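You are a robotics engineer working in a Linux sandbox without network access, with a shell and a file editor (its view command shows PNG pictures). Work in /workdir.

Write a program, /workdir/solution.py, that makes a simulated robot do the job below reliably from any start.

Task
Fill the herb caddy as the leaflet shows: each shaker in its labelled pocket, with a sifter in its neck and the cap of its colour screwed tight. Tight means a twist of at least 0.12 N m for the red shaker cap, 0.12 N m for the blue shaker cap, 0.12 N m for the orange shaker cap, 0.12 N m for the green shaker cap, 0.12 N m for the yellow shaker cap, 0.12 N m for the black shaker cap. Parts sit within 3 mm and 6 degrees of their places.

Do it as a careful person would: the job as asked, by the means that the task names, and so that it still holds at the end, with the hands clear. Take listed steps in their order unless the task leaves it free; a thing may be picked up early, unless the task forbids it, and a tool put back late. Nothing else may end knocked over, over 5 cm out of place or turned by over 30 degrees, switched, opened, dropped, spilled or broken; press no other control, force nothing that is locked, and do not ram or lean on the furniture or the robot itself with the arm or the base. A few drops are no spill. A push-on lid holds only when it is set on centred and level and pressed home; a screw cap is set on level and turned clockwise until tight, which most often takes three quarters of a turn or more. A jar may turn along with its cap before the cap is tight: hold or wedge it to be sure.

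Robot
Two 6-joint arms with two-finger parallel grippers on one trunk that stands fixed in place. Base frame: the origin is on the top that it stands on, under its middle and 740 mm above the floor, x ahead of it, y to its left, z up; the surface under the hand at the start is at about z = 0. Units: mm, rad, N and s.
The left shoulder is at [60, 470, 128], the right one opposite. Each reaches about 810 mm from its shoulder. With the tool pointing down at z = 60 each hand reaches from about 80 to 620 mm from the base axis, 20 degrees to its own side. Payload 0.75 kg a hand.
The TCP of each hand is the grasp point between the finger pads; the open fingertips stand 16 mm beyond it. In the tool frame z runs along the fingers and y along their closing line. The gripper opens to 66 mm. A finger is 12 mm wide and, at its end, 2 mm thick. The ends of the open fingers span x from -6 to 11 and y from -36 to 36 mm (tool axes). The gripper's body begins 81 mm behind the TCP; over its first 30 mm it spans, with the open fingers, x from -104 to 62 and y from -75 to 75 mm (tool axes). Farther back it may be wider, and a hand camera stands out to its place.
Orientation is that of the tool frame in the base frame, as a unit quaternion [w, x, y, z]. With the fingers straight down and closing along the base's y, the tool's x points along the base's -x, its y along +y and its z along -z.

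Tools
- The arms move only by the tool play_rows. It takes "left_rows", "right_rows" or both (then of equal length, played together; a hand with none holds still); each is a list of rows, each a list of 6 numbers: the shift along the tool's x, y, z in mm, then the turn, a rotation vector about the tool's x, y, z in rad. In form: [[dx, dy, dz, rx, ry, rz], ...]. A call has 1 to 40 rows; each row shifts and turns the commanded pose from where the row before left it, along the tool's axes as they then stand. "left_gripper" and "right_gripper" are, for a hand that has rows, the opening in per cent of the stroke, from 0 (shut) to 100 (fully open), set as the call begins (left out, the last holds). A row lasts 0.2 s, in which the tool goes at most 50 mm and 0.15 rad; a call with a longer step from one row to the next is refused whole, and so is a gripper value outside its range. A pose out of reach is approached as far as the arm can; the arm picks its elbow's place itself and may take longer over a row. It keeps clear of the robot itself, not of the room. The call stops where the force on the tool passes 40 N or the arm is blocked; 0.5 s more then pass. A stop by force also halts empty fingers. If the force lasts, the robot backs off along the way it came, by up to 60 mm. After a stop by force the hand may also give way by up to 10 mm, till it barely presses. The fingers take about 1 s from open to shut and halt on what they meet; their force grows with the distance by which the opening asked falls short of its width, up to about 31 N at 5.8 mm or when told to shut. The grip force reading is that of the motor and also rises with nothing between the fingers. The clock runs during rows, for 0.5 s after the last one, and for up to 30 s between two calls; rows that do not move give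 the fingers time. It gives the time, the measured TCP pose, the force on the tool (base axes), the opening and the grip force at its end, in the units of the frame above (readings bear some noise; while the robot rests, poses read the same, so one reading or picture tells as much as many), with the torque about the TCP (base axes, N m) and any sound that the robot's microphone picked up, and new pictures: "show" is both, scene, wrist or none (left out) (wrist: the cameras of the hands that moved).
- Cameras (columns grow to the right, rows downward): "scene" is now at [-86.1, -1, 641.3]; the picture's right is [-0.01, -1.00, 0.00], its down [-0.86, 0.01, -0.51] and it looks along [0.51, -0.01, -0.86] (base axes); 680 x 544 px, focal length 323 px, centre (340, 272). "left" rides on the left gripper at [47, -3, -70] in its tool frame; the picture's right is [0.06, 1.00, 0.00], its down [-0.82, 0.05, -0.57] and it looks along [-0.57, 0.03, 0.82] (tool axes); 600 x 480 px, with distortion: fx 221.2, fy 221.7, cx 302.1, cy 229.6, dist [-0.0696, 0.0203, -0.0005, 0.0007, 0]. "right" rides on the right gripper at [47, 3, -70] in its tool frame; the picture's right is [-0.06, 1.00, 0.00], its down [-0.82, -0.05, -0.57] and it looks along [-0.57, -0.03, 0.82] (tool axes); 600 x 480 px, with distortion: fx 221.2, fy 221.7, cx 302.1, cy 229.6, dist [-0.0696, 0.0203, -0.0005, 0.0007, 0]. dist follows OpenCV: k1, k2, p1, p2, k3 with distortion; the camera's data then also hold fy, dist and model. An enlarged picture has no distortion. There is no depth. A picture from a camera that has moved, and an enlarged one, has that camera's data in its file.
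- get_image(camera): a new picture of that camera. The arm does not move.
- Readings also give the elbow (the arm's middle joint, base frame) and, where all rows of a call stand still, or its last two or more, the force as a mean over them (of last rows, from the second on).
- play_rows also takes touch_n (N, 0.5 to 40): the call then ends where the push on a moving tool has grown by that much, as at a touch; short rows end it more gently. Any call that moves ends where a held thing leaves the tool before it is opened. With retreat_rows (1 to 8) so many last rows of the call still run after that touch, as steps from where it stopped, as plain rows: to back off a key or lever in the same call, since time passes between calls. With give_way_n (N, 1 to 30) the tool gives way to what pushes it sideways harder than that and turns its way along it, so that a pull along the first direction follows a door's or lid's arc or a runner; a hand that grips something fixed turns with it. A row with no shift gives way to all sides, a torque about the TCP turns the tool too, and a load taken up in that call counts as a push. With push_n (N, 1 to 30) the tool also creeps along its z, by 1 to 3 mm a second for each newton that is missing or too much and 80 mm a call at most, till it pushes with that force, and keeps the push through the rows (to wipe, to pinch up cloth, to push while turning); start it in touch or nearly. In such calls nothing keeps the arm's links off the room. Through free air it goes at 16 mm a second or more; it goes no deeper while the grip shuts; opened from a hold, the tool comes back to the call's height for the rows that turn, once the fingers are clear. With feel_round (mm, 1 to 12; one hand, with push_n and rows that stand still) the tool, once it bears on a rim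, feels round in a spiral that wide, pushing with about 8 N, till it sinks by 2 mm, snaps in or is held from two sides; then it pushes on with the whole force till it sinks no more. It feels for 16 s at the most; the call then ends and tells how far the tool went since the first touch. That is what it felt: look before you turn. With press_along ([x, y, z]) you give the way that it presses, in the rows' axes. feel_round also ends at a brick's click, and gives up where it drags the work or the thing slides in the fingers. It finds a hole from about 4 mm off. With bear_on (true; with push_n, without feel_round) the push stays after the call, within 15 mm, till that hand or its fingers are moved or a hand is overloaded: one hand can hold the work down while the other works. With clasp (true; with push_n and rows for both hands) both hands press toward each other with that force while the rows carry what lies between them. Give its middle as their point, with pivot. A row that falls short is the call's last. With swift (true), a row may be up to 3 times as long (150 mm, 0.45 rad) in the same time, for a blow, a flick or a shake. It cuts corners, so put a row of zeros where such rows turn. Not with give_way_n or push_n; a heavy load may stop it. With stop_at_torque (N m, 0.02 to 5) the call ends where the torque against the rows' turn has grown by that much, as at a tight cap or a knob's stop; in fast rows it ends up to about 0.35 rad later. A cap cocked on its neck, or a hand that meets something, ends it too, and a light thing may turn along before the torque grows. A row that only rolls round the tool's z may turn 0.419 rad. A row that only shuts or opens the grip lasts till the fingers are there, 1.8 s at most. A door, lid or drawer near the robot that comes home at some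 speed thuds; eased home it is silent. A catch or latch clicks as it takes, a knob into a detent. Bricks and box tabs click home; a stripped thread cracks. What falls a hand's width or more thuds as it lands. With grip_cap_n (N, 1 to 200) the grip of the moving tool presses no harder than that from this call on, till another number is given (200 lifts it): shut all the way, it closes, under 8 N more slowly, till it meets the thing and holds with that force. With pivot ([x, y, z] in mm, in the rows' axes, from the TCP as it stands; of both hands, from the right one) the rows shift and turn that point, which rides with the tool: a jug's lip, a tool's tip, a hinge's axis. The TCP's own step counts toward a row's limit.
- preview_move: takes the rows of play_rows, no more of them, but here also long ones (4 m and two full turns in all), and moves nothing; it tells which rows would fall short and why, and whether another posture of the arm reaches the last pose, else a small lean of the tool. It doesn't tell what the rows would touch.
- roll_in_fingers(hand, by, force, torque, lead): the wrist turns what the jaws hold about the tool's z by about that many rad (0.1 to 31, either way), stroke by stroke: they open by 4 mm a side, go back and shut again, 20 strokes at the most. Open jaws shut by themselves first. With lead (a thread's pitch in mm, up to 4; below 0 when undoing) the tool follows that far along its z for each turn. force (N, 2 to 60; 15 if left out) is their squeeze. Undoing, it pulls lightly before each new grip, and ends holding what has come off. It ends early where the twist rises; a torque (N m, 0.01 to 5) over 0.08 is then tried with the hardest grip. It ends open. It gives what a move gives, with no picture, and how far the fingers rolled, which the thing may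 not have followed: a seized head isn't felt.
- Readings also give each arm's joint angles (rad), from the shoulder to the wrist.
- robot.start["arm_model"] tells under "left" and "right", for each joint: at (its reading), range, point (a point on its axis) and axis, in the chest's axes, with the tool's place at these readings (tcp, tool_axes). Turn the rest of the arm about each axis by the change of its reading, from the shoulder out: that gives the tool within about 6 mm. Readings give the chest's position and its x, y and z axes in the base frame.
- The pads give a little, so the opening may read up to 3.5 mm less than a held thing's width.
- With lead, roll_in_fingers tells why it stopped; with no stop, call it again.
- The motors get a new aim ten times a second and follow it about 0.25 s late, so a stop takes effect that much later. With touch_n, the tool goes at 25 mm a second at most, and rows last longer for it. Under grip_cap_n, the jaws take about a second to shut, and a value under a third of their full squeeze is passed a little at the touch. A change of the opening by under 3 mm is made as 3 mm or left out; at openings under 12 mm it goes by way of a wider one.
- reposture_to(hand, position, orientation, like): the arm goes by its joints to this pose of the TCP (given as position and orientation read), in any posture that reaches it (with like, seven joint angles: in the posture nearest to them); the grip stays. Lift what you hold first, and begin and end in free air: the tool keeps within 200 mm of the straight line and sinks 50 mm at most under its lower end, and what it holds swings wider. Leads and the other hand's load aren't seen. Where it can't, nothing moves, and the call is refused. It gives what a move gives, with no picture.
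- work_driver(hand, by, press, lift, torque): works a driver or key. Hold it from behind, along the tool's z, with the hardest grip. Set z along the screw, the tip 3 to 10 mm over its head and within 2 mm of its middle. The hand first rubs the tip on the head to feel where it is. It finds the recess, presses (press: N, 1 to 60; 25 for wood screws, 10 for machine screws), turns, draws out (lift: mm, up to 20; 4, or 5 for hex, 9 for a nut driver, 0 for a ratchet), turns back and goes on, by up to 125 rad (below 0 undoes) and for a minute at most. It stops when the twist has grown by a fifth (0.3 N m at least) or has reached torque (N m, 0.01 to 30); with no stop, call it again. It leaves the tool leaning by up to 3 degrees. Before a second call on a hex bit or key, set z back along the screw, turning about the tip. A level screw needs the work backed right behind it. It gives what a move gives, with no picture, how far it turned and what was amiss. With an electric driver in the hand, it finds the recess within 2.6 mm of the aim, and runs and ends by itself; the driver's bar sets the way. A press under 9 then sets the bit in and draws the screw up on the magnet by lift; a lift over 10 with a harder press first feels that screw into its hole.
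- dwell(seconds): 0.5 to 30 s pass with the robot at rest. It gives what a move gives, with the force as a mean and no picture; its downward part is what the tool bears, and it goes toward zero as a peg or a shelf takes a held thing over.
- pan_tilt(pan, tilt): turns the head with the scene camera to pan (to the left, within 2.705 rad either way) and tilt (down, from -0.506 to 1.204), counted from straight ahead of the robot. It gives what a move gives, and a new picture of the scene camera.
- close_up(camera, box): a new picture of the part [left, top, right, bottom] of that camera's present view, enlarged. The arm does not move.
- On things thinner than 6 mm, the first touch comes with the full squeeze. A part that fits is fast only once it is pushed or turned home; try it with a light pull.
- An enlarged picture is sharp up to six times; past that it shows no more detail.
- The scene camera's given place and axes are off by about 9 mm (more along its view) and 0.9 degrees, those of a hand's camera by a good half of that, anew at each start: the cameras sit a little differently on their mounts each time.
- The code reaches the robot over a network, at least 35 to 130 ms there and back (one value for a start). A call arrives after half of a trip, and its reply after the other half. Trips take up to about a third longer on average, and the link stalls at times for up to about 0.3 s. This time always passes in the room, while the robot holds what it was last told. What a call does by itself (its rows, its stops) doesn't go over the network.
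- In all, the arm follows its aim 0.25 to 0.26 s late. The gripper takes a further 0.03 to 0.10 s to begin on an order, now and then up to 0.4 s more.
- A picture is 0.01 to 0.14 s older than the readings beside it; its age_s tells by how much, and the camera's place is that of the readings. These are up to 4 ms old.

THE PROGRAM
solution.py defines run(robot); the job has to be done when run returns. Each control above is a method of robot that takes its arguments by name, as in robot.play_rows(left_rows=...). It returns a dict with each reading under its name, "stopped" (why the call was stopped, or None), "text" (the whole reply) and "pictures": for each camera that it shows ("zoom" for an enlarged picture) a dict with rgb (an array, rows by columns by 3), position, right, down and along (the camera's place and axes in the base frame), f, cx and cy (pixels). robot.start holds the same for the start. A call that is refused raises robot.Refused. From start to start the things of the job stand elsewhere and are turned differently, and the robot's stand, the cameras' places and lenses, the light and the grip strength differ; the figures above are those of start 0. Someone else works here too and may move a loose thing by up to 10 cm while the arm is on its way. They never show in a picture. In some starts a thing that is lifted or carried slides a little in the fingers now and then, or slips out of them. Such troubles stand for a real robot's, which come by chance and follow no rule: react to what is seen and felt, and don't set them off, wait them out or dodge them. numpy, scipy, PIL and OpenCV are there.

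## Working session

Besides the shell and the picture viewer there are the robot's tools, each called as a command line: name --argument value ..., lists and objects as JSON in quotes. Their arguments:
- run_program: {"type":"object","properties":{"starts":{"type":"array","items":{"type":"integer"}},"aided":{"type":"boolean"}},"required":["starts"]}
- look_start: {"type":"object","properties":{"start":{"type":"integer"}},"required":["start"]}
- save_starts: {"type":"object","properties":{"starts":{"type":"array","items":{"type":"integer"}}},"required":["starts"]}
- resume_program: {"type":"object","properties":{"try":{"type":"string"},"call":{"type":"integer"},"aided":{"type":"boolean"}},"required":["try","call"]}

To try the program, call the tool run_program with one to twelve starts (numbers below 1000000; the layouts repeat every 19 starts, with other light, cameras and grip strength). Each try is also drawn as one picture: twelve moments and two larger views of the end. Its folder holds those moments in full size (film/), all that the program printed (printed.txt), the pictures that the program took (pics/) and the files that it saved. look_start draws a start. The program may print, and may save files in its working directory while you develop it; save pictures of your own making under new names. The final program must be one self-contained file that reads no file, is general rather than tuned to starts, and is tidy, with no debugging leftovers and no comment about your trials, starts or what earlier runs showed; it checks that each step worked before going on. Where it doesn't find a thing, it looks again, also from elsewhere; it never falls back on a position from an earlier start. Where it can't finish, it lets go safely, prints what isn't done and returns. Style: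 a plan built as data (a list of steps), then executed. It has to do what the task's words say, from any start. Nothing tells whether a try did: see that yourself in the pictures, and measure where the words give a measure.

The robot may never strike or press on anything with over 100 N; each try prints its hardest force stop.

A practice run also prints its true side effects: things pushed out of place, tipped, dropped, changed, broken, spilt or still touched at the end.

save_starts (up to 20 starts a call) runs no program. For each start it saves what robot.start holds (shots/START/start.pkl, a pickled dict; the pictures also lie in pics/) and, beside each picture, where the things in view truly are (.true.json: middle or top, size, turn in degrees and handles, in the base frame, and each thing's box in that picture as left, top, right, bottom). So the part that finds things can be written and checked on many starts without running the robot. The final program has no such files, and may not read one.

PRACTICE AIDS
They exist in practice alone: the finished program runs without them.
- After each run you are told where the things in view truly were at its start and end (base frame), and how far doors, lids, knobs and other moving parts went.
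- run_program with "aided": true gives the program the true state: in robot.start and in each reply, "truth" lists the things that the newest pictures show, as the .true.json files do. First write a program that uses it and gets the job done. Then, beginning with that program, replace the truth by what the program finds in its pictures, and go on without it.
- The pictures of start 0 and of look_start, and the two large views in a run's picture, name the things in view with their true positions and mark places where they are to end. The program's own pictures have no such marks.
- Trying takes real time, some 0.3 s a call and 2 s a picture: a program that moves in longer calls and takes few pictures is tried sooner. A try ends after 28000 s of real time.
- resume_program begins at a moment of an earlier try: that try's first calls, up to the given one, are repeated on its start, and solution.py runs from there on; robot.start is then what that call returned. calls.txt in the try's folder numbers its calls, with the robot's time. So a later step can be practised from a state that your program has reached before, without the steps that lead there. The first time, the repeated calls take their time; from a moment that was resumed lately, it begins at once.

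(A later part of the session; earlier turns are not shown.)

```bash
cd /workdir && cat src/p3_arm.py
```

```text
# ------------------------------------------------------------------ the arms

JOINTS = [0, 1, 3, 4, 5, 6]
DEAD_BAND = np.array([2.5, 12.5, 6.0, 3.0, 3.0, 2.5]) / 1000
USUAL_LAG = np.array([0.0, 2.0, -7.0, 0.0, 0.0, 0.0]) / 1000
LAG_PER_MM = np.array([0.0, -0.046, 0.0, 0.0, 0.0, 0.0]) / 1000
SCATTER = np.array([1.5, 3.0, 4.0, 2.0, 3.0, 2.5]) / 1000
STRAIGHT_ELBOW, WRIST_TO_TCP, FULL_REACH, FULL_ROLL = 0.3, 200.0, 590.0, 2.8
STROKE, TIP = 66.0, 16.0
STILL = [0.0] * 6
SIGHT = np.array([-0.25, 0.0, 0.97])
# What an arm's readings may be off by: joint offsets, sag of shoulder and elbow with reach,
# a shift of the arm's foot, and a nudge of the camera on its mount.
ERROR_SIZES = np.array([0.03] * 6 + [0.015] * 2 + [12, 12, 6] + [4] * 3 + [0.008] * 3)


def fingers(opening):
    """Convex pieces that cover both fingers as the hand's camera sees them, in the tool's frame."""
    pieces = ([(8.5, 0, 16), (8.5, 2.5, 16), (-2, 0, 16), (9, 23, -18), (-42, 14, -52)],
              [(9, 23, -18), (9, 110, -22), (-42, 14, -52), (-29, 13, -67), (9, 110, -67)])
    return [(np.array(piece) + [0, opening / 2, 0]) * [1, side, 1] for piece in pieces for side in (-1, 1)]


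def hand(opening):
    """Points on the outside of the fingers and of the gripper's body, in the tool's frame."""
    profile = ((-3, 9, 2.5, 16), (-7, 9, 7, 8), (-12, 9, 12, 0), (-25, 9, 23, -18), (-30, 9, 45, -24))
    half = [(x, opening / 2 + y, z) for back, front, y, z in profile for x in (back, front)]
    half += [(62, 15, -60), (25, 75, -81), (-25, 75, -81), (-70, 30, -81), (-104, 25, -81), (-104, 0, -81)]
    return np.vstack([np.array(half) * [1, side, 1] for side in (-1, 1)])


def read_pose(reply, side):
    w, x, y, z = reply[side + "_orientation"]
    return pose(Rotation.from_quat([x, y, z, w]).as_matrix(), reply[side + "_position"])


class Chain:
    """An arm's kinematics, both as the motors read them and as they truly are."""

    def __init__(self, start, side):
        model = {key: np.array(value) for key, value in start["arm_model"][side].items()}
        chest = pose(np.array(start["chest axes"], float).T, start["chest position"])
        self.zero, self.limits = model["at"][JOINTS], model["range"][JOINTS]
        self.limits[2, 0] = STRAIGHT_ELBOW
        self.points = carried(chest, model["point"][JOINTS])
        self.axes = model["axis"][JOINTS] @ chest[:3, :3].T
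        self.axes /= np.linalg.norm(self.axes, axis=1, keepdims=True)
        self.home = chest @ pose(turn(turn_of(model["tool_axes"].T)), model["tcp"])
        self.shoulder = self.points[1]
        self.clockwise = np.sign(self.axes[5] @ self.home[:3, 2])
        self.mount = inverse(read_pose(start, side)) @ camera_pose(start["pictures"][side])
        self.errors = np.zeros(len(ERROR_SIZES))

    def forward(self, joints):
        """The tool's pose as it would be read, and its Jacobian."""
        T, points, axes = np.eye(4), [], []
        for rotation, point, axis in zip(turn(self.axes * (joints - self.zero)[:, None]), self.points, self.axes):
            points.append(carried(T, point))
            axes.append(T[:3, :3] @ axis)
            T = T @ pose(rotation, point - rotation @ point)
        T = T @ self.home
        return T, np.hstack([np.cross(axes, T[:3, 3] - points), axes]).T

    def backward(self, target, joints):
        """The joints, nearest to the given ones, at which this pose would be read."""
        for _ in range(40):
            T, jacobian = self.forward(joints)
            step = np.linalg.lstsq(jacobian, way_between(T, target), rcond=None)[0]
            joints = np.clip(joints + step * min(1, 0.3 / (np.abs(step).max() + 1e-12)), *self.limits.T)
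            if np.abs(step).max() < 1e-5:
                break
        return joints

    def offsets(self, place):
        reach = apart(place, self.shoulder) / 450 - 1
        return self.errors[:6] + reach * np.r_[0, self.errors[6:8], 0, 0, 0]

    def true_pose(self, joints):
        place = self.forward(joints + self.errors[:6])[0][:3, 3] + self.errors[8:11]
        return shifted(self.forward(joints + self.offsets(place))[0], self.errors[8:11])

    def joints_for(self, target, near):
        offsets = self.offsets(target[:3, 3])
        return self.backward(shifted(target, -self.errors[8:11]), near + offsets) - offsets

    def camera(self):
        """The hand camera's pose in the tool's frame."""
        return self.mount @ nudge(self.errors[11:])

    def fit_errors(self, sightings, caddy):
        """Fits the errors to sightings of the caddy: (joints, its pose for the camera, firmness).

        Returns the worst miss that is left, in standard deviations.
        """
        slack = np.diag([0.25] * 3 + [0.0012] * 3) ** 2
        weights = [np.linalg.cholesky(np.linalg.inv(np.linalg.inv(firmness) + slack)).T for *_, firmness in sightings]

        def misses(scaled):
            self.errors = scaled * ERROR_SIZES
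            view = self.camera()
            return np.concatenate([scaled] + [weight @ nudge_of(inverse(caddy) @ self.true_pose(joints) @ view @ seen)
                                              for weight, (joints, seen, _) in zip(weights, sightings)])

        best = least_squares(misses, self.errors / ERROR_SIZES, ftol=1e-4)
        return float(np.abs(misses(best.x)).max())

    def looking_at(self, point, distance, roll, lean=(0, 0)):
        """A tool pose within reach from which the camera sees this point clear of the fingers."""
        azimuth = bearing(np.asarray(point) - self.shoulder)
        for outward in np.arange(lean[0], 0.9, 0.01):
            rotation = turn(azimuth * UP) @ turn([lean[1], -outward, 0]) @ turn(roll * UP) @ DOWN
            target = pose(rotation, point - rotation @ (self.mount[:3, 3] + distance * SIGHT))
            if self.stretch(target) <= FULL_REACH - 15:
                return target
        raise Trouble("that place cannot be looked at")

    def radius(self, places):
        return apart(places, self.shoulder + self.errors[8:11])

    def stretch(self, target):
        """How far the wrist is from the shoulder when the tool has this pose."""
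        wrist = target[:3, 3] - WRIST_TO_TCP * target[:3, 2]
        return float(np.linalg.norm(wrist - self.shoulder - self.errors[8:11]))

    def within_reach(self, target, point=(0, 0, 0)):
        """The pose itself, or leant outward about a point of the tool as little as it takes to reach it."""
        axis = np.cross(heading(bearing(target[:3, 3] - self.shoulder)), UP)
        for lean in np.arange(0, 0.7, 0.005):
            rotation = turn(lean * axis) @ target[:3, :3]
            leant = pose(rotation, carried(target, point) - rotation @ point)
            if self.stretch(leant) <= FULL_REACH:
                return leant
        raise Trouble("that place is out of reach")

    def polar(self, T):
        """A pose as azimuth, radius, height, two tilts and roll: good numbers to interpolate."""
        azimuth = bearing(T[:3, 3] - self.shoulder)
        local = turn(-azimuth * UP) @ T[:3, :3]
        axis = np.cross(-UP, local[:, 2])
        tilt = axis * tilt_of(T) / max(np.linalg.norm(axis), 1e-9)
        return np.array([azimuth, apart(T[:3, 3], self.shoulder), T[2, 3], *tilt[:2], yaw_of(turn(-tilt) @ local)])

    def from_polar(self, numbers):
        azimuth, radius, z, *tilt, roll = numbers
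        return pose(turn(azimuth * UP) @ turn([*tilt, 0]) @ turn(roll * UP) @ DOWN,
                    at_height(self.shoulder + radius * heading(azimuth), z))

    def roll_for(self, place, yaw):
        return wrapped(yaw - bearing(np.asarray(place) - self.shoulder))


class Arm:
    """Moves one hand to true poses, making up for the dead band of each joint."""

    def __init__(self, robot, side):
        self.robot, self.side = robot, side
        self.mirror = np.array([1, 1 if side == "left" else -1, 1])
        self.chain = Chain(robot.start, side)
        self.take(robot.start)
        self.aim = self.joints.copy()
        self.lag = USUAL_LAG.copy()
        self.lost = True
        self.held = None
        self.gains = np.ones(3)
        self.lens = View(robot.start["pictures"][side], np.eye(4), self.gains)

    def take(self, reply):
        """Keeps a reply's readings."""
        self.joints = np.array(reply[self.side + "_joint angles"])[JOINTS]
        self.opening = reply[self.side + "_opening"]
        self.twist = -float(self.tool[:3, 2] @ reply[self.side + "_moment"])
        self.reply = reply
        return reply

    @property
    def tool(self):
        return self.chain.true_pose(self.joints)

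    @property
    def wrist(self):
        """How far the wrist is rolled clockwise."""
        return self.chain.clockwise * self.joints[5]

    def look(self, points=None):
        """A picture of the hand's camera with the fingers masked; given points, a close-up of them."""
        if points is None:
            picture = self.robot.get_image(camera=self.side)["pictures"][self.side]
            gains = balance_of(picture["rgb"])
            self.gains = self.gains if gains is None else gains
        else:
            self.lens.camera = self.tool @ self.chain.camera()
            picture = self.robot.close_up(camera=self.side, box=self.lens.box_round(points))["pictures"]["zoom"]
        self.joints = self.chain.backward(camera_pose(picture) @ inverse(self.chain.mount), self.joints)
        view = View(picture, self.tool @ self.chain.camera(), self.gains)
        return view.without(carried(self.tool, piece) for piece in fingers(self.opening))

    def rows(self, rows, opening=None, **options):
        options[self.side + "_rows"] = [[float(value) for value in row] for row in rows]
        if opening is not None:
            options[self.side + "_gripper"] = float(np.clip(100 * opening / STROKE, 0, 100))
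        return self.take(self.robot.play_rows(**options))

    def grip(self, opening):
        self.rows([STILL], opening)

    def relax(self):
        """Stops pressing on whatever the tool touches."""
        if self.lost:
            self.regain_aim()
        else:
            self.command([self.aim_for(self.joints)])

    def aim_for(self, joints):
        """The commanded joints under which the arm rests at these."""
        return joints + self.lag + LAG_PER_MM * self.chain.radius(self.chain.forward(joints)[0][:3, 3])

    def roll(self, angle, step, pitch=0.0, **options):
        """Rolls the tool clockwise, by at most `step` a row, following a thread of this pitch."""
        count, ahead = max(int(np.ceil(abs(angle) / step)), 1), pitch * angle / (2 * np.pi)
        aim = self.aim + np.r_[np.zeros(5), self.chain.clockwise * angle]
        self.aim = self.chain.backward(self.chain.forward(aim)[0] @ pose(None, ahead * UP), aim)
        if self.rows([[0, 0, ahead / count, 0, 0, angle / count]] * count + [STILL], **options)["stopped"]:
            self.let_feel(self.reply)

    def let_feel(self, reply):
        """Takes the reply of a call in which the robot chose its own aim."""
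        self.take(reply)
        self.aim, self.lost = self.aim_for(self.joints), True
        return reply

    def regain_aim(self):
        """Sets the commanded pose anew, after it has been changed by the robot."""
        aim = self.aim_for(self.joints)
        T = self.chain.forward(aim)[0]
        x, y, z, w = Rotation.from_matrix(T[:3, :3]).as_quat()
        self.take(self.robot.reposture_to(hand=self.side, position=T[:3, 3].tolist(), orientation=[w, x, y, z],
                                          like=np.insert(aim, 2, 0).tolist()))
        self.aim, self.lost = aim, False

    def command(self, aims, opening=None):
        """Leads the commanded joints through these aims; False if the robot stopped on the way."""
        rows = []
        for aim in aims:
            count = 1
            while True:
                poses = [self.chain.forward(joints)[0] for joints in np.linspace(self.aim, aim, count + 1)]
                steps = np.array([nudge_of(inverse(a) @ b) for a, b in zip(poses, poses[1:])])
                if (np.linalg.norm(steps.reshape(-1, 2, 3), axis=2) < [49, 0.148]).all():
                    break
                count += 1
            rows.extend(steps)
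            self.aim = aim
        rows.append(STILL)
        for first in range(0, len(rows), 40):
            if self.rows(rows[first:first + 40], opening)["stopped"]:
                break
        if self.reply["stopped"] or np.abs(self.aim - self.joints).max() > 0.25:
            self.let_feel(self.reply)
            return False
        return True

    def follow(self, path, opening=None, free=True):
        """Goes through joint values, each joint led by its lag and, while it moves, by its dead band."""
        if self.lost:
            self.regain_aim()
        aims, last, way = [], self.joints, np.zeros(6)
        for joints in path:
            moves = np.abs(joints - last) > 0.0008
            way = np.where(moves, np.sign(joints - last), way)
            last = np.where(moves, joints, last)
            aims.append(self.aim_for(last) + way * DEAD_BAND)
        done = self.command(aims, opening)
        if done and free:
            self.lag += np.clip(0.25 * (last - self.joints), -0.005, 0.005)
        return done

    def path_through(self, targets, speed):
        """Joint values, one a row, for an eased move round the shoulder through these poses."""
        chain = self.chain
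        keys = np.array([chain.polar(T) for T in [self.tool, *targets]])
        change = np.abs(np.diff(keys, axis=0))
        length = np.maximum(np.linalg.norm(change[:, :3] * [keys[:, 1].max(), 1, 1], axis=1) / speed,
                            (change[:, 0] + np.linalg.norm(change[:, 3:], axis=1)) / 0.14)
        path, joints = [], self.joints
        for first, last, rows in zip(keys, keys[1:], length):
            count = int(np.ceil(1.3 * rows + 1e-6))
            shares = np.arange(1, count + 1) / count
            for share in shares - 0.045 * np.sin(2 * np.pi * shares):
                joints = chain.joints_for(chain.within_reach(chain.from_polar(first + share * (last - first))), joints)
                path.append(joints)
        return path

    def move(self, *targets, speed=45.0, opening=None, free=True):
        """Goes through these poses, at `speed` mm a row at most."""
        if not self.follow(self.path_through(targets, speed), opening, free) and free:
            raise Trouble(f"the {self.side} arm was stopped: {self.reply['stopped']}")

    def travel(self, target, height, opening=None):
        """Goes to a pose by way of a safe height."""
        here = self.tool
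        over = [raised(T, height) for T in (here, target) if T[2, 3] < height - 3]
        near = apart(here[:3, 3], target[:3, 3]) < 12 and abs(wrapped(yaw_of(here) - yaw_of(target))) < 0.3
        self.move(*([] if near else over), target, opening=opening)

    def settle(self, target, point=(0, 0, 0), level=0.8, upright=1.5, tries=8, free=True):
        """Small moves of few joints, till a point of the tool is at its place in the target pose."""
        weights = 1 / np.array([level, level, upright, 0.02, 0.02, 0.025])
        target = self.chain.within_reach(target, point)
        for left in range(tries, -1, -1):
            tool = self.tool
            miss = weights * way_between(tool @ pose(None, point), target @ pose(None, point))
            if max(np.hypot(*miss[:2]), np.hypot(*miss[3:5]), *np.abs(miss[[2, 5]])) < 1 + 0.1 * (tries - left):
                return True
            if left:
                jacobian = self.chain.forward(self.joints)[1]
                jacobian[:3] += np.cross(jacobian[3:].T, tool[:3, :3] @ np.asarray(point, float)).T
                self.follow([self.joints + surest_step(jacobian * weights[:, None], miss)], free=free)
        return False


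def surest_step(jacobian, miss):
    """The joint step that mends a miss best, given that each joint that moves stops a little off."""
    best, least = None, np.inf
    for count in range(1, 64):
        used = np.array([count >> i & 1 for i in range(6)], bool)
        step = np.zeros(6)
        step[used] = np.linalg.lstsq(jacobian[:, used], miss, rcond=None)[0]
        cost = np.sum((jacobian @ step - miss) ** 2) + np.sum((jacobian * used * SCATTER) ** 2)
        if cost < least:
            best, least = step, cost
    return best
```

```bash
cd /workdir && cat src/p4_bench.py
```

```text
# ------------------------------------------------------------------ what stands where

Thing = namedtuple("Thing", "kind colour pose")
Post = namedtuple("Post", "place radius top")

ZONES = [((60, -250), (560, 250)), ((60, 90), (560, 530)), ((60, -530), (560, -90))]
PARKING, SAFE_HEIGHT, MARGIN, TRAY_RIM = np.array([300.0, 400.0, 220.0]), 132.0, 12.0, 16.0
# The views that calibrate an arm: distance, roll, lean outward and sideways.
CALIBRATION_VIEWS = [(190, 0, (0, 0)), (230, -0.9, (0, 0.25)), (200, -1.8, (0, 0)), (240, -2.6, (0.2, -0.2)),
                     (180, -0.3, (-0.2, -0.25)), (240, 0.8, (0.35, 0)), (190, 1.6, (0, 0.15)), (230, 2.6, (0, 0))]
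# Where the left hand looks for what the head does not find; the right one does so on its own side.
LOOKOUTS = [(200, 90), (400, 90), (450, 280), (250, 280), (400, 460)]
# How far a pose may be from what is expected: a shift and a turn.
UNCALIBRATED = (30, 30, 15, 0.1, 0.1, 0.2)
FROM_AFAR = (8, 8, 2.5, 0.006, 0.006, 0.2)
STANDING = (8, 8, 2.5, 0.004, 0.004, 0.2)
LYING = (8, 8, 3.0, 0.05, 0.05, 0.2)
NEAR_BY = (3, 3, 0.7, 0.002, 0.002, 0.02)
IN_POCKET = (0.8, 0.8, 0.4, 0.004, 0.004, 0.04)
IN_HAND = (3, 3, 3, 0.02, 0.02, 0.1)


def bodies_of(things):
    return [carried(thing.pose, body_of(thing.kind)) for thing in things]


def on_table(T):
    return standing(at_height(T[:3, 3], 0), yaw_of(T))


class Bench:
    """The arms, and what is known of the things on the table."""

    def __init__(self, robot):
        self.robot = robot
        self.arms = [Arm(robot, side) for side in ("right", "left")]
        self.levelling = None
        self.overview = None
        self.caddy = None
        self.loose = []
        self.seated = {}

    # -- looking from the head

    def park(self, arm):
        place = PARKING * arm.mirror
        if np.linalg.norm(arm.tool[:3, 3] - place) > 25:
            arm.travel(pointing_down(place, bearing(place - arm.chain.shoulder)), 180)

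    def use(self, arm):
        """Gets the other arm out of this one's way."""
        for other in self.arms:
            if other is not arm:
                self.park(other)
        return arm

    def scene(self, zone=None):
        """A picture of the scene camera, or a close-up of a zone of the table."""
        if zone is None:
            picture = self.robot.get_image(camera="scene")["pictures"]["scene"]
        else:
            box = self.overview.box_round(at_height(grid(*zip(*zone)), 20))
            picture = self.robot.close_up(camera="scene", box=box)["pictures"]["zoom"]
        gains = balance_of(picture["rgb"])
        levelling = np.eye(4) if self.levelling is None else self.levelling
        return View(picture, levelling @ camera_pose(picture), np.ones(3) if gains is None else gains)

    def survey(self):
        """Finds the caddy and all loose things anew, with both arms out of the way."""
        for arm in sorted(self.arms, key=lambda arm: abs(arm.tool[1, 3])):
            self.park(arm)
        self.overview = self.scene()
        views = [self.scene(ZONES[0])]
        if not self.seated:
            self.sight_caddy(views[0])
        views += [self.scene(zone) for zone in ZONES[1:]]
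        views = [view.without(bodies_of(self.things_in_caddy())) for view in views]
        wanted = [("sifter", None)] + [(kind, colour) for kind in ("shaker", "cap") for colour in POCKETS
                                       if (kind, colour) not in self.seated]
        self.loose = []
        for kind, colour in wanted:
            fits = [fit for view, zone in zip(views, ZONES) for fit in find(view, kind, colour, *zone, FROM_AFAR)]
            for fit in sorted(fits, key=clarity, reverse=True):
                self.note(Thing(kind, colour, fit.pose))

    def note(self, thing):
        """Adds a thing to the loose ones, unless it is known already or is one in the caddy."""
        place = thing.pose[:3, 3]
        known = any(apart(place, other.pose[:3, 3]) < 25 or thing.colour and thing[:2] == other[:2]
                    for other in self.loose)
        if not known and self.caddy_gap(place) > 0:
            self.loose.append(thing)

    def forget(self, thing):
        self.loose = [other for other in self.loose if other is not thing]

    def sight_caddy(self, view):
        """Finds the empty caddy; the first time, its level top sets the scene camera straight."""
        first = self.levelling is None
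        fits = find(view, "caddy", None, *ZONES[0], (30, 30, 12, 0.02, 0.02, 0.2) if first else STANDING, 0.0)
        if not fits:
            raise Trouble("the caddy is not to be seen")
        seen = fits[0].pose
        if first:
            eye = view.camera[:3, 3]
            rotation = turn(yaw_of(seen) * UP) @ seen[:3, :3].T
            levelling = pose(rotation, eye - rotation @ eye)
            self.levelling = shifted(levelling, -(levelling @ seen)[2, 3] * UP)
            seen = self.levelling @ seen
            for each in (view, self.overview):
                each.camera = self.levelling @ each.camera
        self.caddy = on_table(seen)

    # -- looking from the hand

    def calibrate(self, side):
        """Learns the errors of an arm's readings from the caddy's labels, seen from several sides."""
        arm = self.use(next(arm for arm in self.arms if arm.side == side))
        sightings, chain = [], arm.chain
        for view in CALIBRATION_VIEWS:
            arm.travel(chain.looking_at(self.caddy[:3, 3] + CADDY_TOP * UP, *view), SAFE_HEIGHT)
            view = arm.look()
            fit = find_near(view, "caddy", None, self.caddy, 50, UNCALIBRATED)
            if fit is not None:
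                sightings.append((arm.joints, inverse(view.camera) @ fit.pose, fit.firmness))
            if fit is None or chain.fit_errors(sightings, self.caddy) > 6:
                chain.errors = np.zeros_like(chain.errors)
                raise Trouble(f"the {arm.side} hand does not see the caddy where it was")

    def search(self, kind, colour):
        """Looks over the table with each hand's camera for a thing that the head does not find."""
        for arm in self.arms:
            for lookout in LOOKOUTS:
                place = at_height(lookout, 0) * arm.mirror
                self.use(arm).travel(arm.chain.looking_at(place, 270, 0), SAFE_HEIGHT)
                view = self.towards(arm, arm.look(), place, self.things_in_caddy())
                for fit in find(view, kind, colour, place[:2] - 130, place[:2] + 130, LYING):
                    self.note(Thing(kind, colour, fit.pose))
                if any(thing[:2] == (kind, colour) for thing in self.loose):
                    return

    def towards(self, arm, view, place, things=None):
        """The view, masked where a held thing, or a thing nearer than this place, is in the way."""
        eye = view.camera[:3, 3]
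        if things is None:
            things = [thing for thing in self.loose + self.things_in_caddy()
                      if 25 < apart(thing.pose[:3, 3], place) and apart(thing.pose[:3, 3], eye) < apart(place, eye)]
        held = [arm.held._replace(pose=arm.tool @ arm.held.pose)] if arm.held else []
        return view.without(bodies_of(things + held))

    def sight(self, arm, thing, within, doubt, view=None):
        """A thing as the hand's camera finds it near its known place: in a given view, else in a close-up."""
        fit = view and find_near(self.towards(arm, view, thing.pose[:3, 3]), *thing, within, doubt)
        if fit is None:
            view = arm.look(carried(thing.pose, (1 + within / 20) * body_of(thing.kind) * [1, 1, 0.8]))
            fit = find_near(self.towards(arm, view, thing.pose[:3, 3]), *thing, within, doubt)
        if fit is None:
            raise Trouble(f"the {thing.kind} is not where it was")
        return thing._replace(pose=fit.pose)

    def fit_caddy(self, arm, view, guess, doubt):
        """The caddy's pose as the hand sees it between the things in it, or None."""
        view = self.towards(arm, view, guess[:3, 3], self.loose + self.things_in_caddy(guess))
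        fit = fit_outline(view, "caddy", None, guess, doubt, (6, 4, 3, 2, 1.2, 0.8))
        return fit.pose if fit.seen >= LEAST_SEEN["caddy"] and fit.count >= 30 else None

    def check_caddy(self, arm):
        """Corrects the caddy's pose to what this hand sees; if it has gone, seeks it from higher up."""
        seen = self.fit_caddy(arm, arm.look(), on_table(self.caddy), NEAR_BY)
        if seen is None:
            self.seek_caddy(arm)
            raise Trouble("the caddy was not where it had been")
        self.caddy = seen

    def seek_caddy(self, arm):
        place = self.caddy[:3, 3]
        for roll in (0, 1.5, -1.5):
            arm.travel(arm.chain.looking_at(place, 310, roll), 180)
            view = arm.look()
            for rough in spot_caddy(view, None, place[:2] - 120, place[:2] + 120, 0.0):
                seen = self.fit_caddy(arm, view, rough, STANDING)
                if seen is not None:
                    self.caddy = seen
                    return

    def check_held(self, arm):
        """Measures how the held thing sits in the fingers."""
        kind, colour, seat = arm.held
        view = arm.look(carried(arm.tool @ seat, 1.25 * body_of(kind)))
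        fit = find_near(view, kind, colour, arm.tool @ seat, 8, IN_HAND)
        if fit is None:
            raise Trouble(f"the {kind} is not seen in the fingers")
        arm.held = Thing(kind, colour, inverse(arm.tool) @ fit.pose)

    # -- room

    def things_in_caddy(self, caddy=None):
        caddy = self.caddy if caddy is None else caddy
        return [Thing(kind, colour, caddy @ seat) for (kind, colour), seat in self.seated.items()]

    def pocket(self, colour):
        return self.caddy @ standing((*POCKETS[colour], POCKET_FLOOR))

    def caddy_gap(self, points):
        """How far points are from the caddy, seen from above; below zero within it."""
        beyond = np.abs(carried(inverse(self.caddy), points)[..., :2]) - CADDY_HALF
        return np.linalg.norm(np.maximum(beyond, 0), axis=-1) + np.minimum(beyond.max(-1), 0)

    def posts(self):
        """Upright cylinders round all that stands on the table, the robot's mast and feet included."""
        posts = [Post((0, 0), 35, 700), Post((0, 0), 62, 20)]
        for arm in self.arms:
            posts += [Post(arm.chain.shoulder, 80, 180), Post(arm.chain.shoulder, 112, 22)]
        for kind, _, T in self.loose + self.things_in_caddy():
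            posts.append(Post(T[:3, 3], KINDS[kind].width / 2 + 3 * (kind == "shaker"), T[2, 3] + KINDS[kind].top))
        return posts

    def clearance(self, points, but):
        """The least gap between these points and all things except the ones at one place."""
        gaps = [np.maximum(self.caddy_gap(points), points[:, 2] - CADDY_TOP)]
        gaps += [np.maximum(apart(points, post.place) - post.radius, points[:, 2] - post.top)
                 for post in self.posts() if apart(post.place, but) > 15]
        return float(np.min(gaps))

    def headroom(self, arm, places):
        """How high the TCP has to be at each place for the hand and its load to pass over all there."""
        kind, _, seat = arm.held
        load = carried(seat, body_of(kind))
        rings = [(np.hypot(*load[:, :2].T).max(), load[:, 2].max())]
        rings += [(np.hypot(x, y), z) for x, y, z in hand(arm.opening) if y >= 0]
        tops = [(self.caddy_gap(places), CADDY_TOP), (np.zeros(len(places)), TRAY_RIM)]
        tops += [(apart(places, post.place) - post.radius, post.top) for post in self.posts()]
        return MARGIN + np.max([np.where(gap < radius + MARGIN, top + depth, 0)
                                for gap, top in tops for radius, depth in rings], 0)

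    def bare(self, points):
        """Whether the last survey showed bare table at each of these points."""
        return self.overview.share("wood", at_height(points, 0)) > 0.4
```

```bash
cd /workdir && cat src/p5_work.py
```

```text
# ------------------------------------------------------------------ handling

# How a thing is taken: the TCP's height over its foot, its axis along the tool's x, the open gap,
# and how it may stand.
Grasp = namedtuple("Grasp", "height ahead opening doubt")
GRASPS = {"shaker": Grasp(58.0, 3.0, 60.0, STANDING), "sifter": Grasp(23.5, 3.0, 47.0, LYING),
          "cap": Grasp(21.0, 0.0, 56.0, LYING)}
PICKING_REACH = 566.0


def grasp_of(thing, yaw):
    """The tool pose, of this heading, that takes a thing."""
    grasp, own = GRASPS[thing.kind], yaw - yaw_of(thing.pose)
    return thing.pose @ pointing_down(grasp.ahead * heading(own) + grasp.height * UP, own)


def yaws_for(kind, yaw):
    """The headings from which a thing of this kind and heading can be held."""
    return yaw + np.arange(0, 2 * np.pi - 0.01, np.pi / 2 if kind == "shaker" else np.pi / 12)


def fingers_on(arm, kind):
    """Whether the shut fingers stand as far apart as such a thing is wide."""
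    return abs(arm.opening + 1.5 - KINDS[kind].width) < 4


def unevenness(view, thing, yaw):
    """How strong the edges are where the fingertips would come down: a tray's rim shows so."""
    across, along = heading(yaw + np.pi / 2), heading(yaw)
    spots = grid([*range(-32, -21, 2), *range(22, 33, 2)], range(-12, 9, 2))
    points = thing.pose[:3, 3] + 9 * UP + spots[..., :1] * across + spots[..., 1:] * along
    grey = np.log(view.sample(view.pixels(points)).mean(-1) + 10)
    change = [np.abs(np.diff(part, axis=axis))[np.delete(seen, 0, axis) & np.delete(seen, -1, axis)]
              for part, seen in zip(np.split(grey, 2), np.split(view.shows(points), 2)) for axis in (0, 1)]
    return float(np.mean(np.append(ramp(np.concatenate(change), 0.06, 0.2), 0.1)))


class Hands(Bench):
    """Takes things up and puts them down."""

    def merit(self, arm, tool, opening, place):
        """How good a tool pose is to work in: clear of things, and easy on the wrist."""
        roll = abs(arm.chain.roll_for(place, yaw_of(tool)))
        points = carried(tool, hand(opening))
        ahead = max(points[:, 0].max() - 500, 0)
        return min(self.clearance(points, place), 12) - roll - 100 * (roll > FULL_ROLL) - 0.1 * ahead

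    def best_yaw(self, arm, thing, view=None):
        def merit(yaw):
            rough = unevenness(view, thing, yaw) if view and thing.kind != "shaker" else 0
            return self.merit(arm, grasp_of(thing, yaw), GRASPS[thing.kind].opening, thing.pose[:3, 3]) - 60 * rough

        return max(yaws_for(thing.kind, yaw_of(thing.pose)), key=merit)

    def close_on(self, arm, thing, yaw):
        """Takes a last close look at a thing from just above it, goes down and shuts the fingers."""
        kind, grasp = thing.kind, GRASPS[thing.kind]
        over = TIP + KINDS[kind].top + 8 - grasp.height
        arm.travel(shifted(grasp_of(thing, yaw), over * UP), SAFE_HEIGHT, grasp.opening)
        thing = self.sight(arm, thing, 8, grasp.doubt)
        if kind == "shaker":
            yaw += wrapped(yaw_of(thing.pose) - yaw, np.pi / 2)
        arm.move(grasp_of(thing, yaw), speed=12)
        arm.settle(grasp_of(thing, yaw), level=1.5, upright=0.8 if kind == "sifter" else 1.5)
        seat = inverse(arm.tool) @ thing.pose
        seat[1, 3] = 0
        arm.grip(0)
        if not fingers_on(arm, kind):
            raise Trouble(f"the fingers did not close on the {kind}")
        return thing._replace(pose=seat)

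    def pick(self, arm, thing):
        grasp = GRASPS[thing.kind]
        yaw = self.best_yaw(self.use(arm), thing)
        arm.travel(raised(grasp_of(thing, yaw), SAFE_HEIGHT), SAFE_HEIGHT, grasp.opening)
        view = arm.look()
        self.forget(thing)
        thing = self.sight(arm, thing, 20, grasp.doubt, view)
        arm.held = self.close_on(arm, thing, self.best_yaw(arm, thing, view))
        arm.move(shifted(arm.tool, 15 * UP), speed=12)

    def holding(self, arm, place, yaw, above=0.0):
        """The tool pose, of about this heading, in which the held thing stands at a pose or above it."""
        twist = yaw - yaw_of(place @ inverse(arm.held.pose))
        if arm.held.kind == "shaker":
            twist -= wrapped(twist, np.pi / 2)
        tool = place @ standing(above * UP, twist) @ inverse(arm.held.pose)
        return arm.chain.within_reach(tool, arm.held.pose[:3, 3])

    def low_route(self, arm, target):
        """Poses on the lowest way to a target: whatever slips from the fingers should not fall far."""
        chain, ends = arm.chain, np.array([arm.tool[:3, 3], target[:3, 3]])
        detours = np.vstack([np.zeros(3), 75 * heading(np.arange(12) * np.pi / 6)])
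        routes = []
        for first in ends[0] + detours:
            for last in ends[1] + detours:
                corners = np.array([ends[0], first, last, ends[1]])
                along = np.r_[0, np.cumsum(apart(corners[1:], corners[:-1]))]
                marks = np.linspace(0, along[-1], int(along[-1] / 12) + 2)
                places = np.stack([np.interp(marks, along, part) for part in corners.T], 1)
                radii = chain.radius(places)
                if places[:, 0].max() < ends[:, 0].max() + 10 and radii.max() < max(PICKING_REACH, *radii[[0, -1]]) + 1:
                    routes.append(places)
        heights = np.split(self.headroom(arm, np.vstack(routes)), np.cumsum([len(places) for places in routes])[:-1])
        places, heights = min(zip(routes, heights), key=lambda pair: np.sum((pair[1] - arm.held.pose[2, 3] + 20) ** 2))
        heights = np.minimum(heights, SAFE_HEIGHT - TIP + arm.held.pose[2, 3])
        heights[-1] = max(heights[-1], target[2, 3])
        steps = np.abs(np.arange(len(places)) - np.arange(len(places))[:, None])
        places[:, 2] = np.max(heights - 14 * np.maximum(steps - 1, 0), 1)
        attitudes = np.linspace(chain.polar(arm.tool)[3:], chain.polar(target)[3:], len(places))
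        return [chain.from_polar(np.r_[chain.polar(pose(DOWN, place))[:3], attitude])
                for place, attitude in zip(places, attitudes)]

    def carry(self, arm, place, above, outward=None):
        """Brings the held thing over a pose, its camera looking `outward` if it can; gives the heading."""
        def merit(yaw):
            facing_out = 0 if outward is None else 3 * np.cos(yaw - bearing(outward))
            return self.merit(arm, self.holding(arm, place, yaw), arm.opening + 10, place[:3, 3]) + facing_out

        yaw = max(yaws_for(arm.held.kind, yaw_of(place)), key=merit)
        target = self.holding(arm, place, yaw, above)
        route = self.low_route(arm, target)
        arm.move(route[0], *route[1:-1:2], route[-1], target, speed=35)
        return yaw

    def let_go(self, arm):
        """Opens the fingers and draws them straight up."""
        arm.held = None
        arm.relax()
        arm.grip(min(arm.opening + 13, STROKE))
        arm.move(raised(arm.tool, SAFE_HEIGHT), speed=25, free=False)

    def free_place(self, arms):
        """A roomy place on the bare table that these arms reach."""
        places = at_height(grid(np.arange(90, 420, 5), np.arange(-400, 401, 5)).reshape(-1, 2), 0)
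        reach = np.max([arm.chain.radius(places) for arm in arms], 0)
        room = [self.caddy_gap(places) - 55, np.full(len(places), 20)]
        room += [apart(places, post.place) - post.radius - (115 if post.top > 120 else 55) for post in self.posts()]
        fit = self.bare(places[:, None] + circle(32, 0, 8)[0]).all(1) & (reach < PICKING_REACH)
        score = np.where(fit, np.min(room, 0) - 0.05 * np.abs(reach - 400), -np.inf)
        if score.max() < -45:
            raise Trouble("there is no free place on the table")
        return places[score.argmax()]

    def set_down(self, arm, arms):
        """Stands the held thing on the table, where these arms can take it."""
        place = standing(self.free_place(arms))
        yaw = self.carry(self.use(arm), place, 22)
        self.check_held(arm)
        arm.move(self.holding(arm, place, yaw, 4), speed=8)
        arm.move(self.holding(arm, place, yaw, -3), speed=3, free=False)
        thing = arm.held._replace(pose=on_table(arm.tool @ arm.held.pose))
        self.loose.append(thing)
        self.let_go(arm)
        return thing
```

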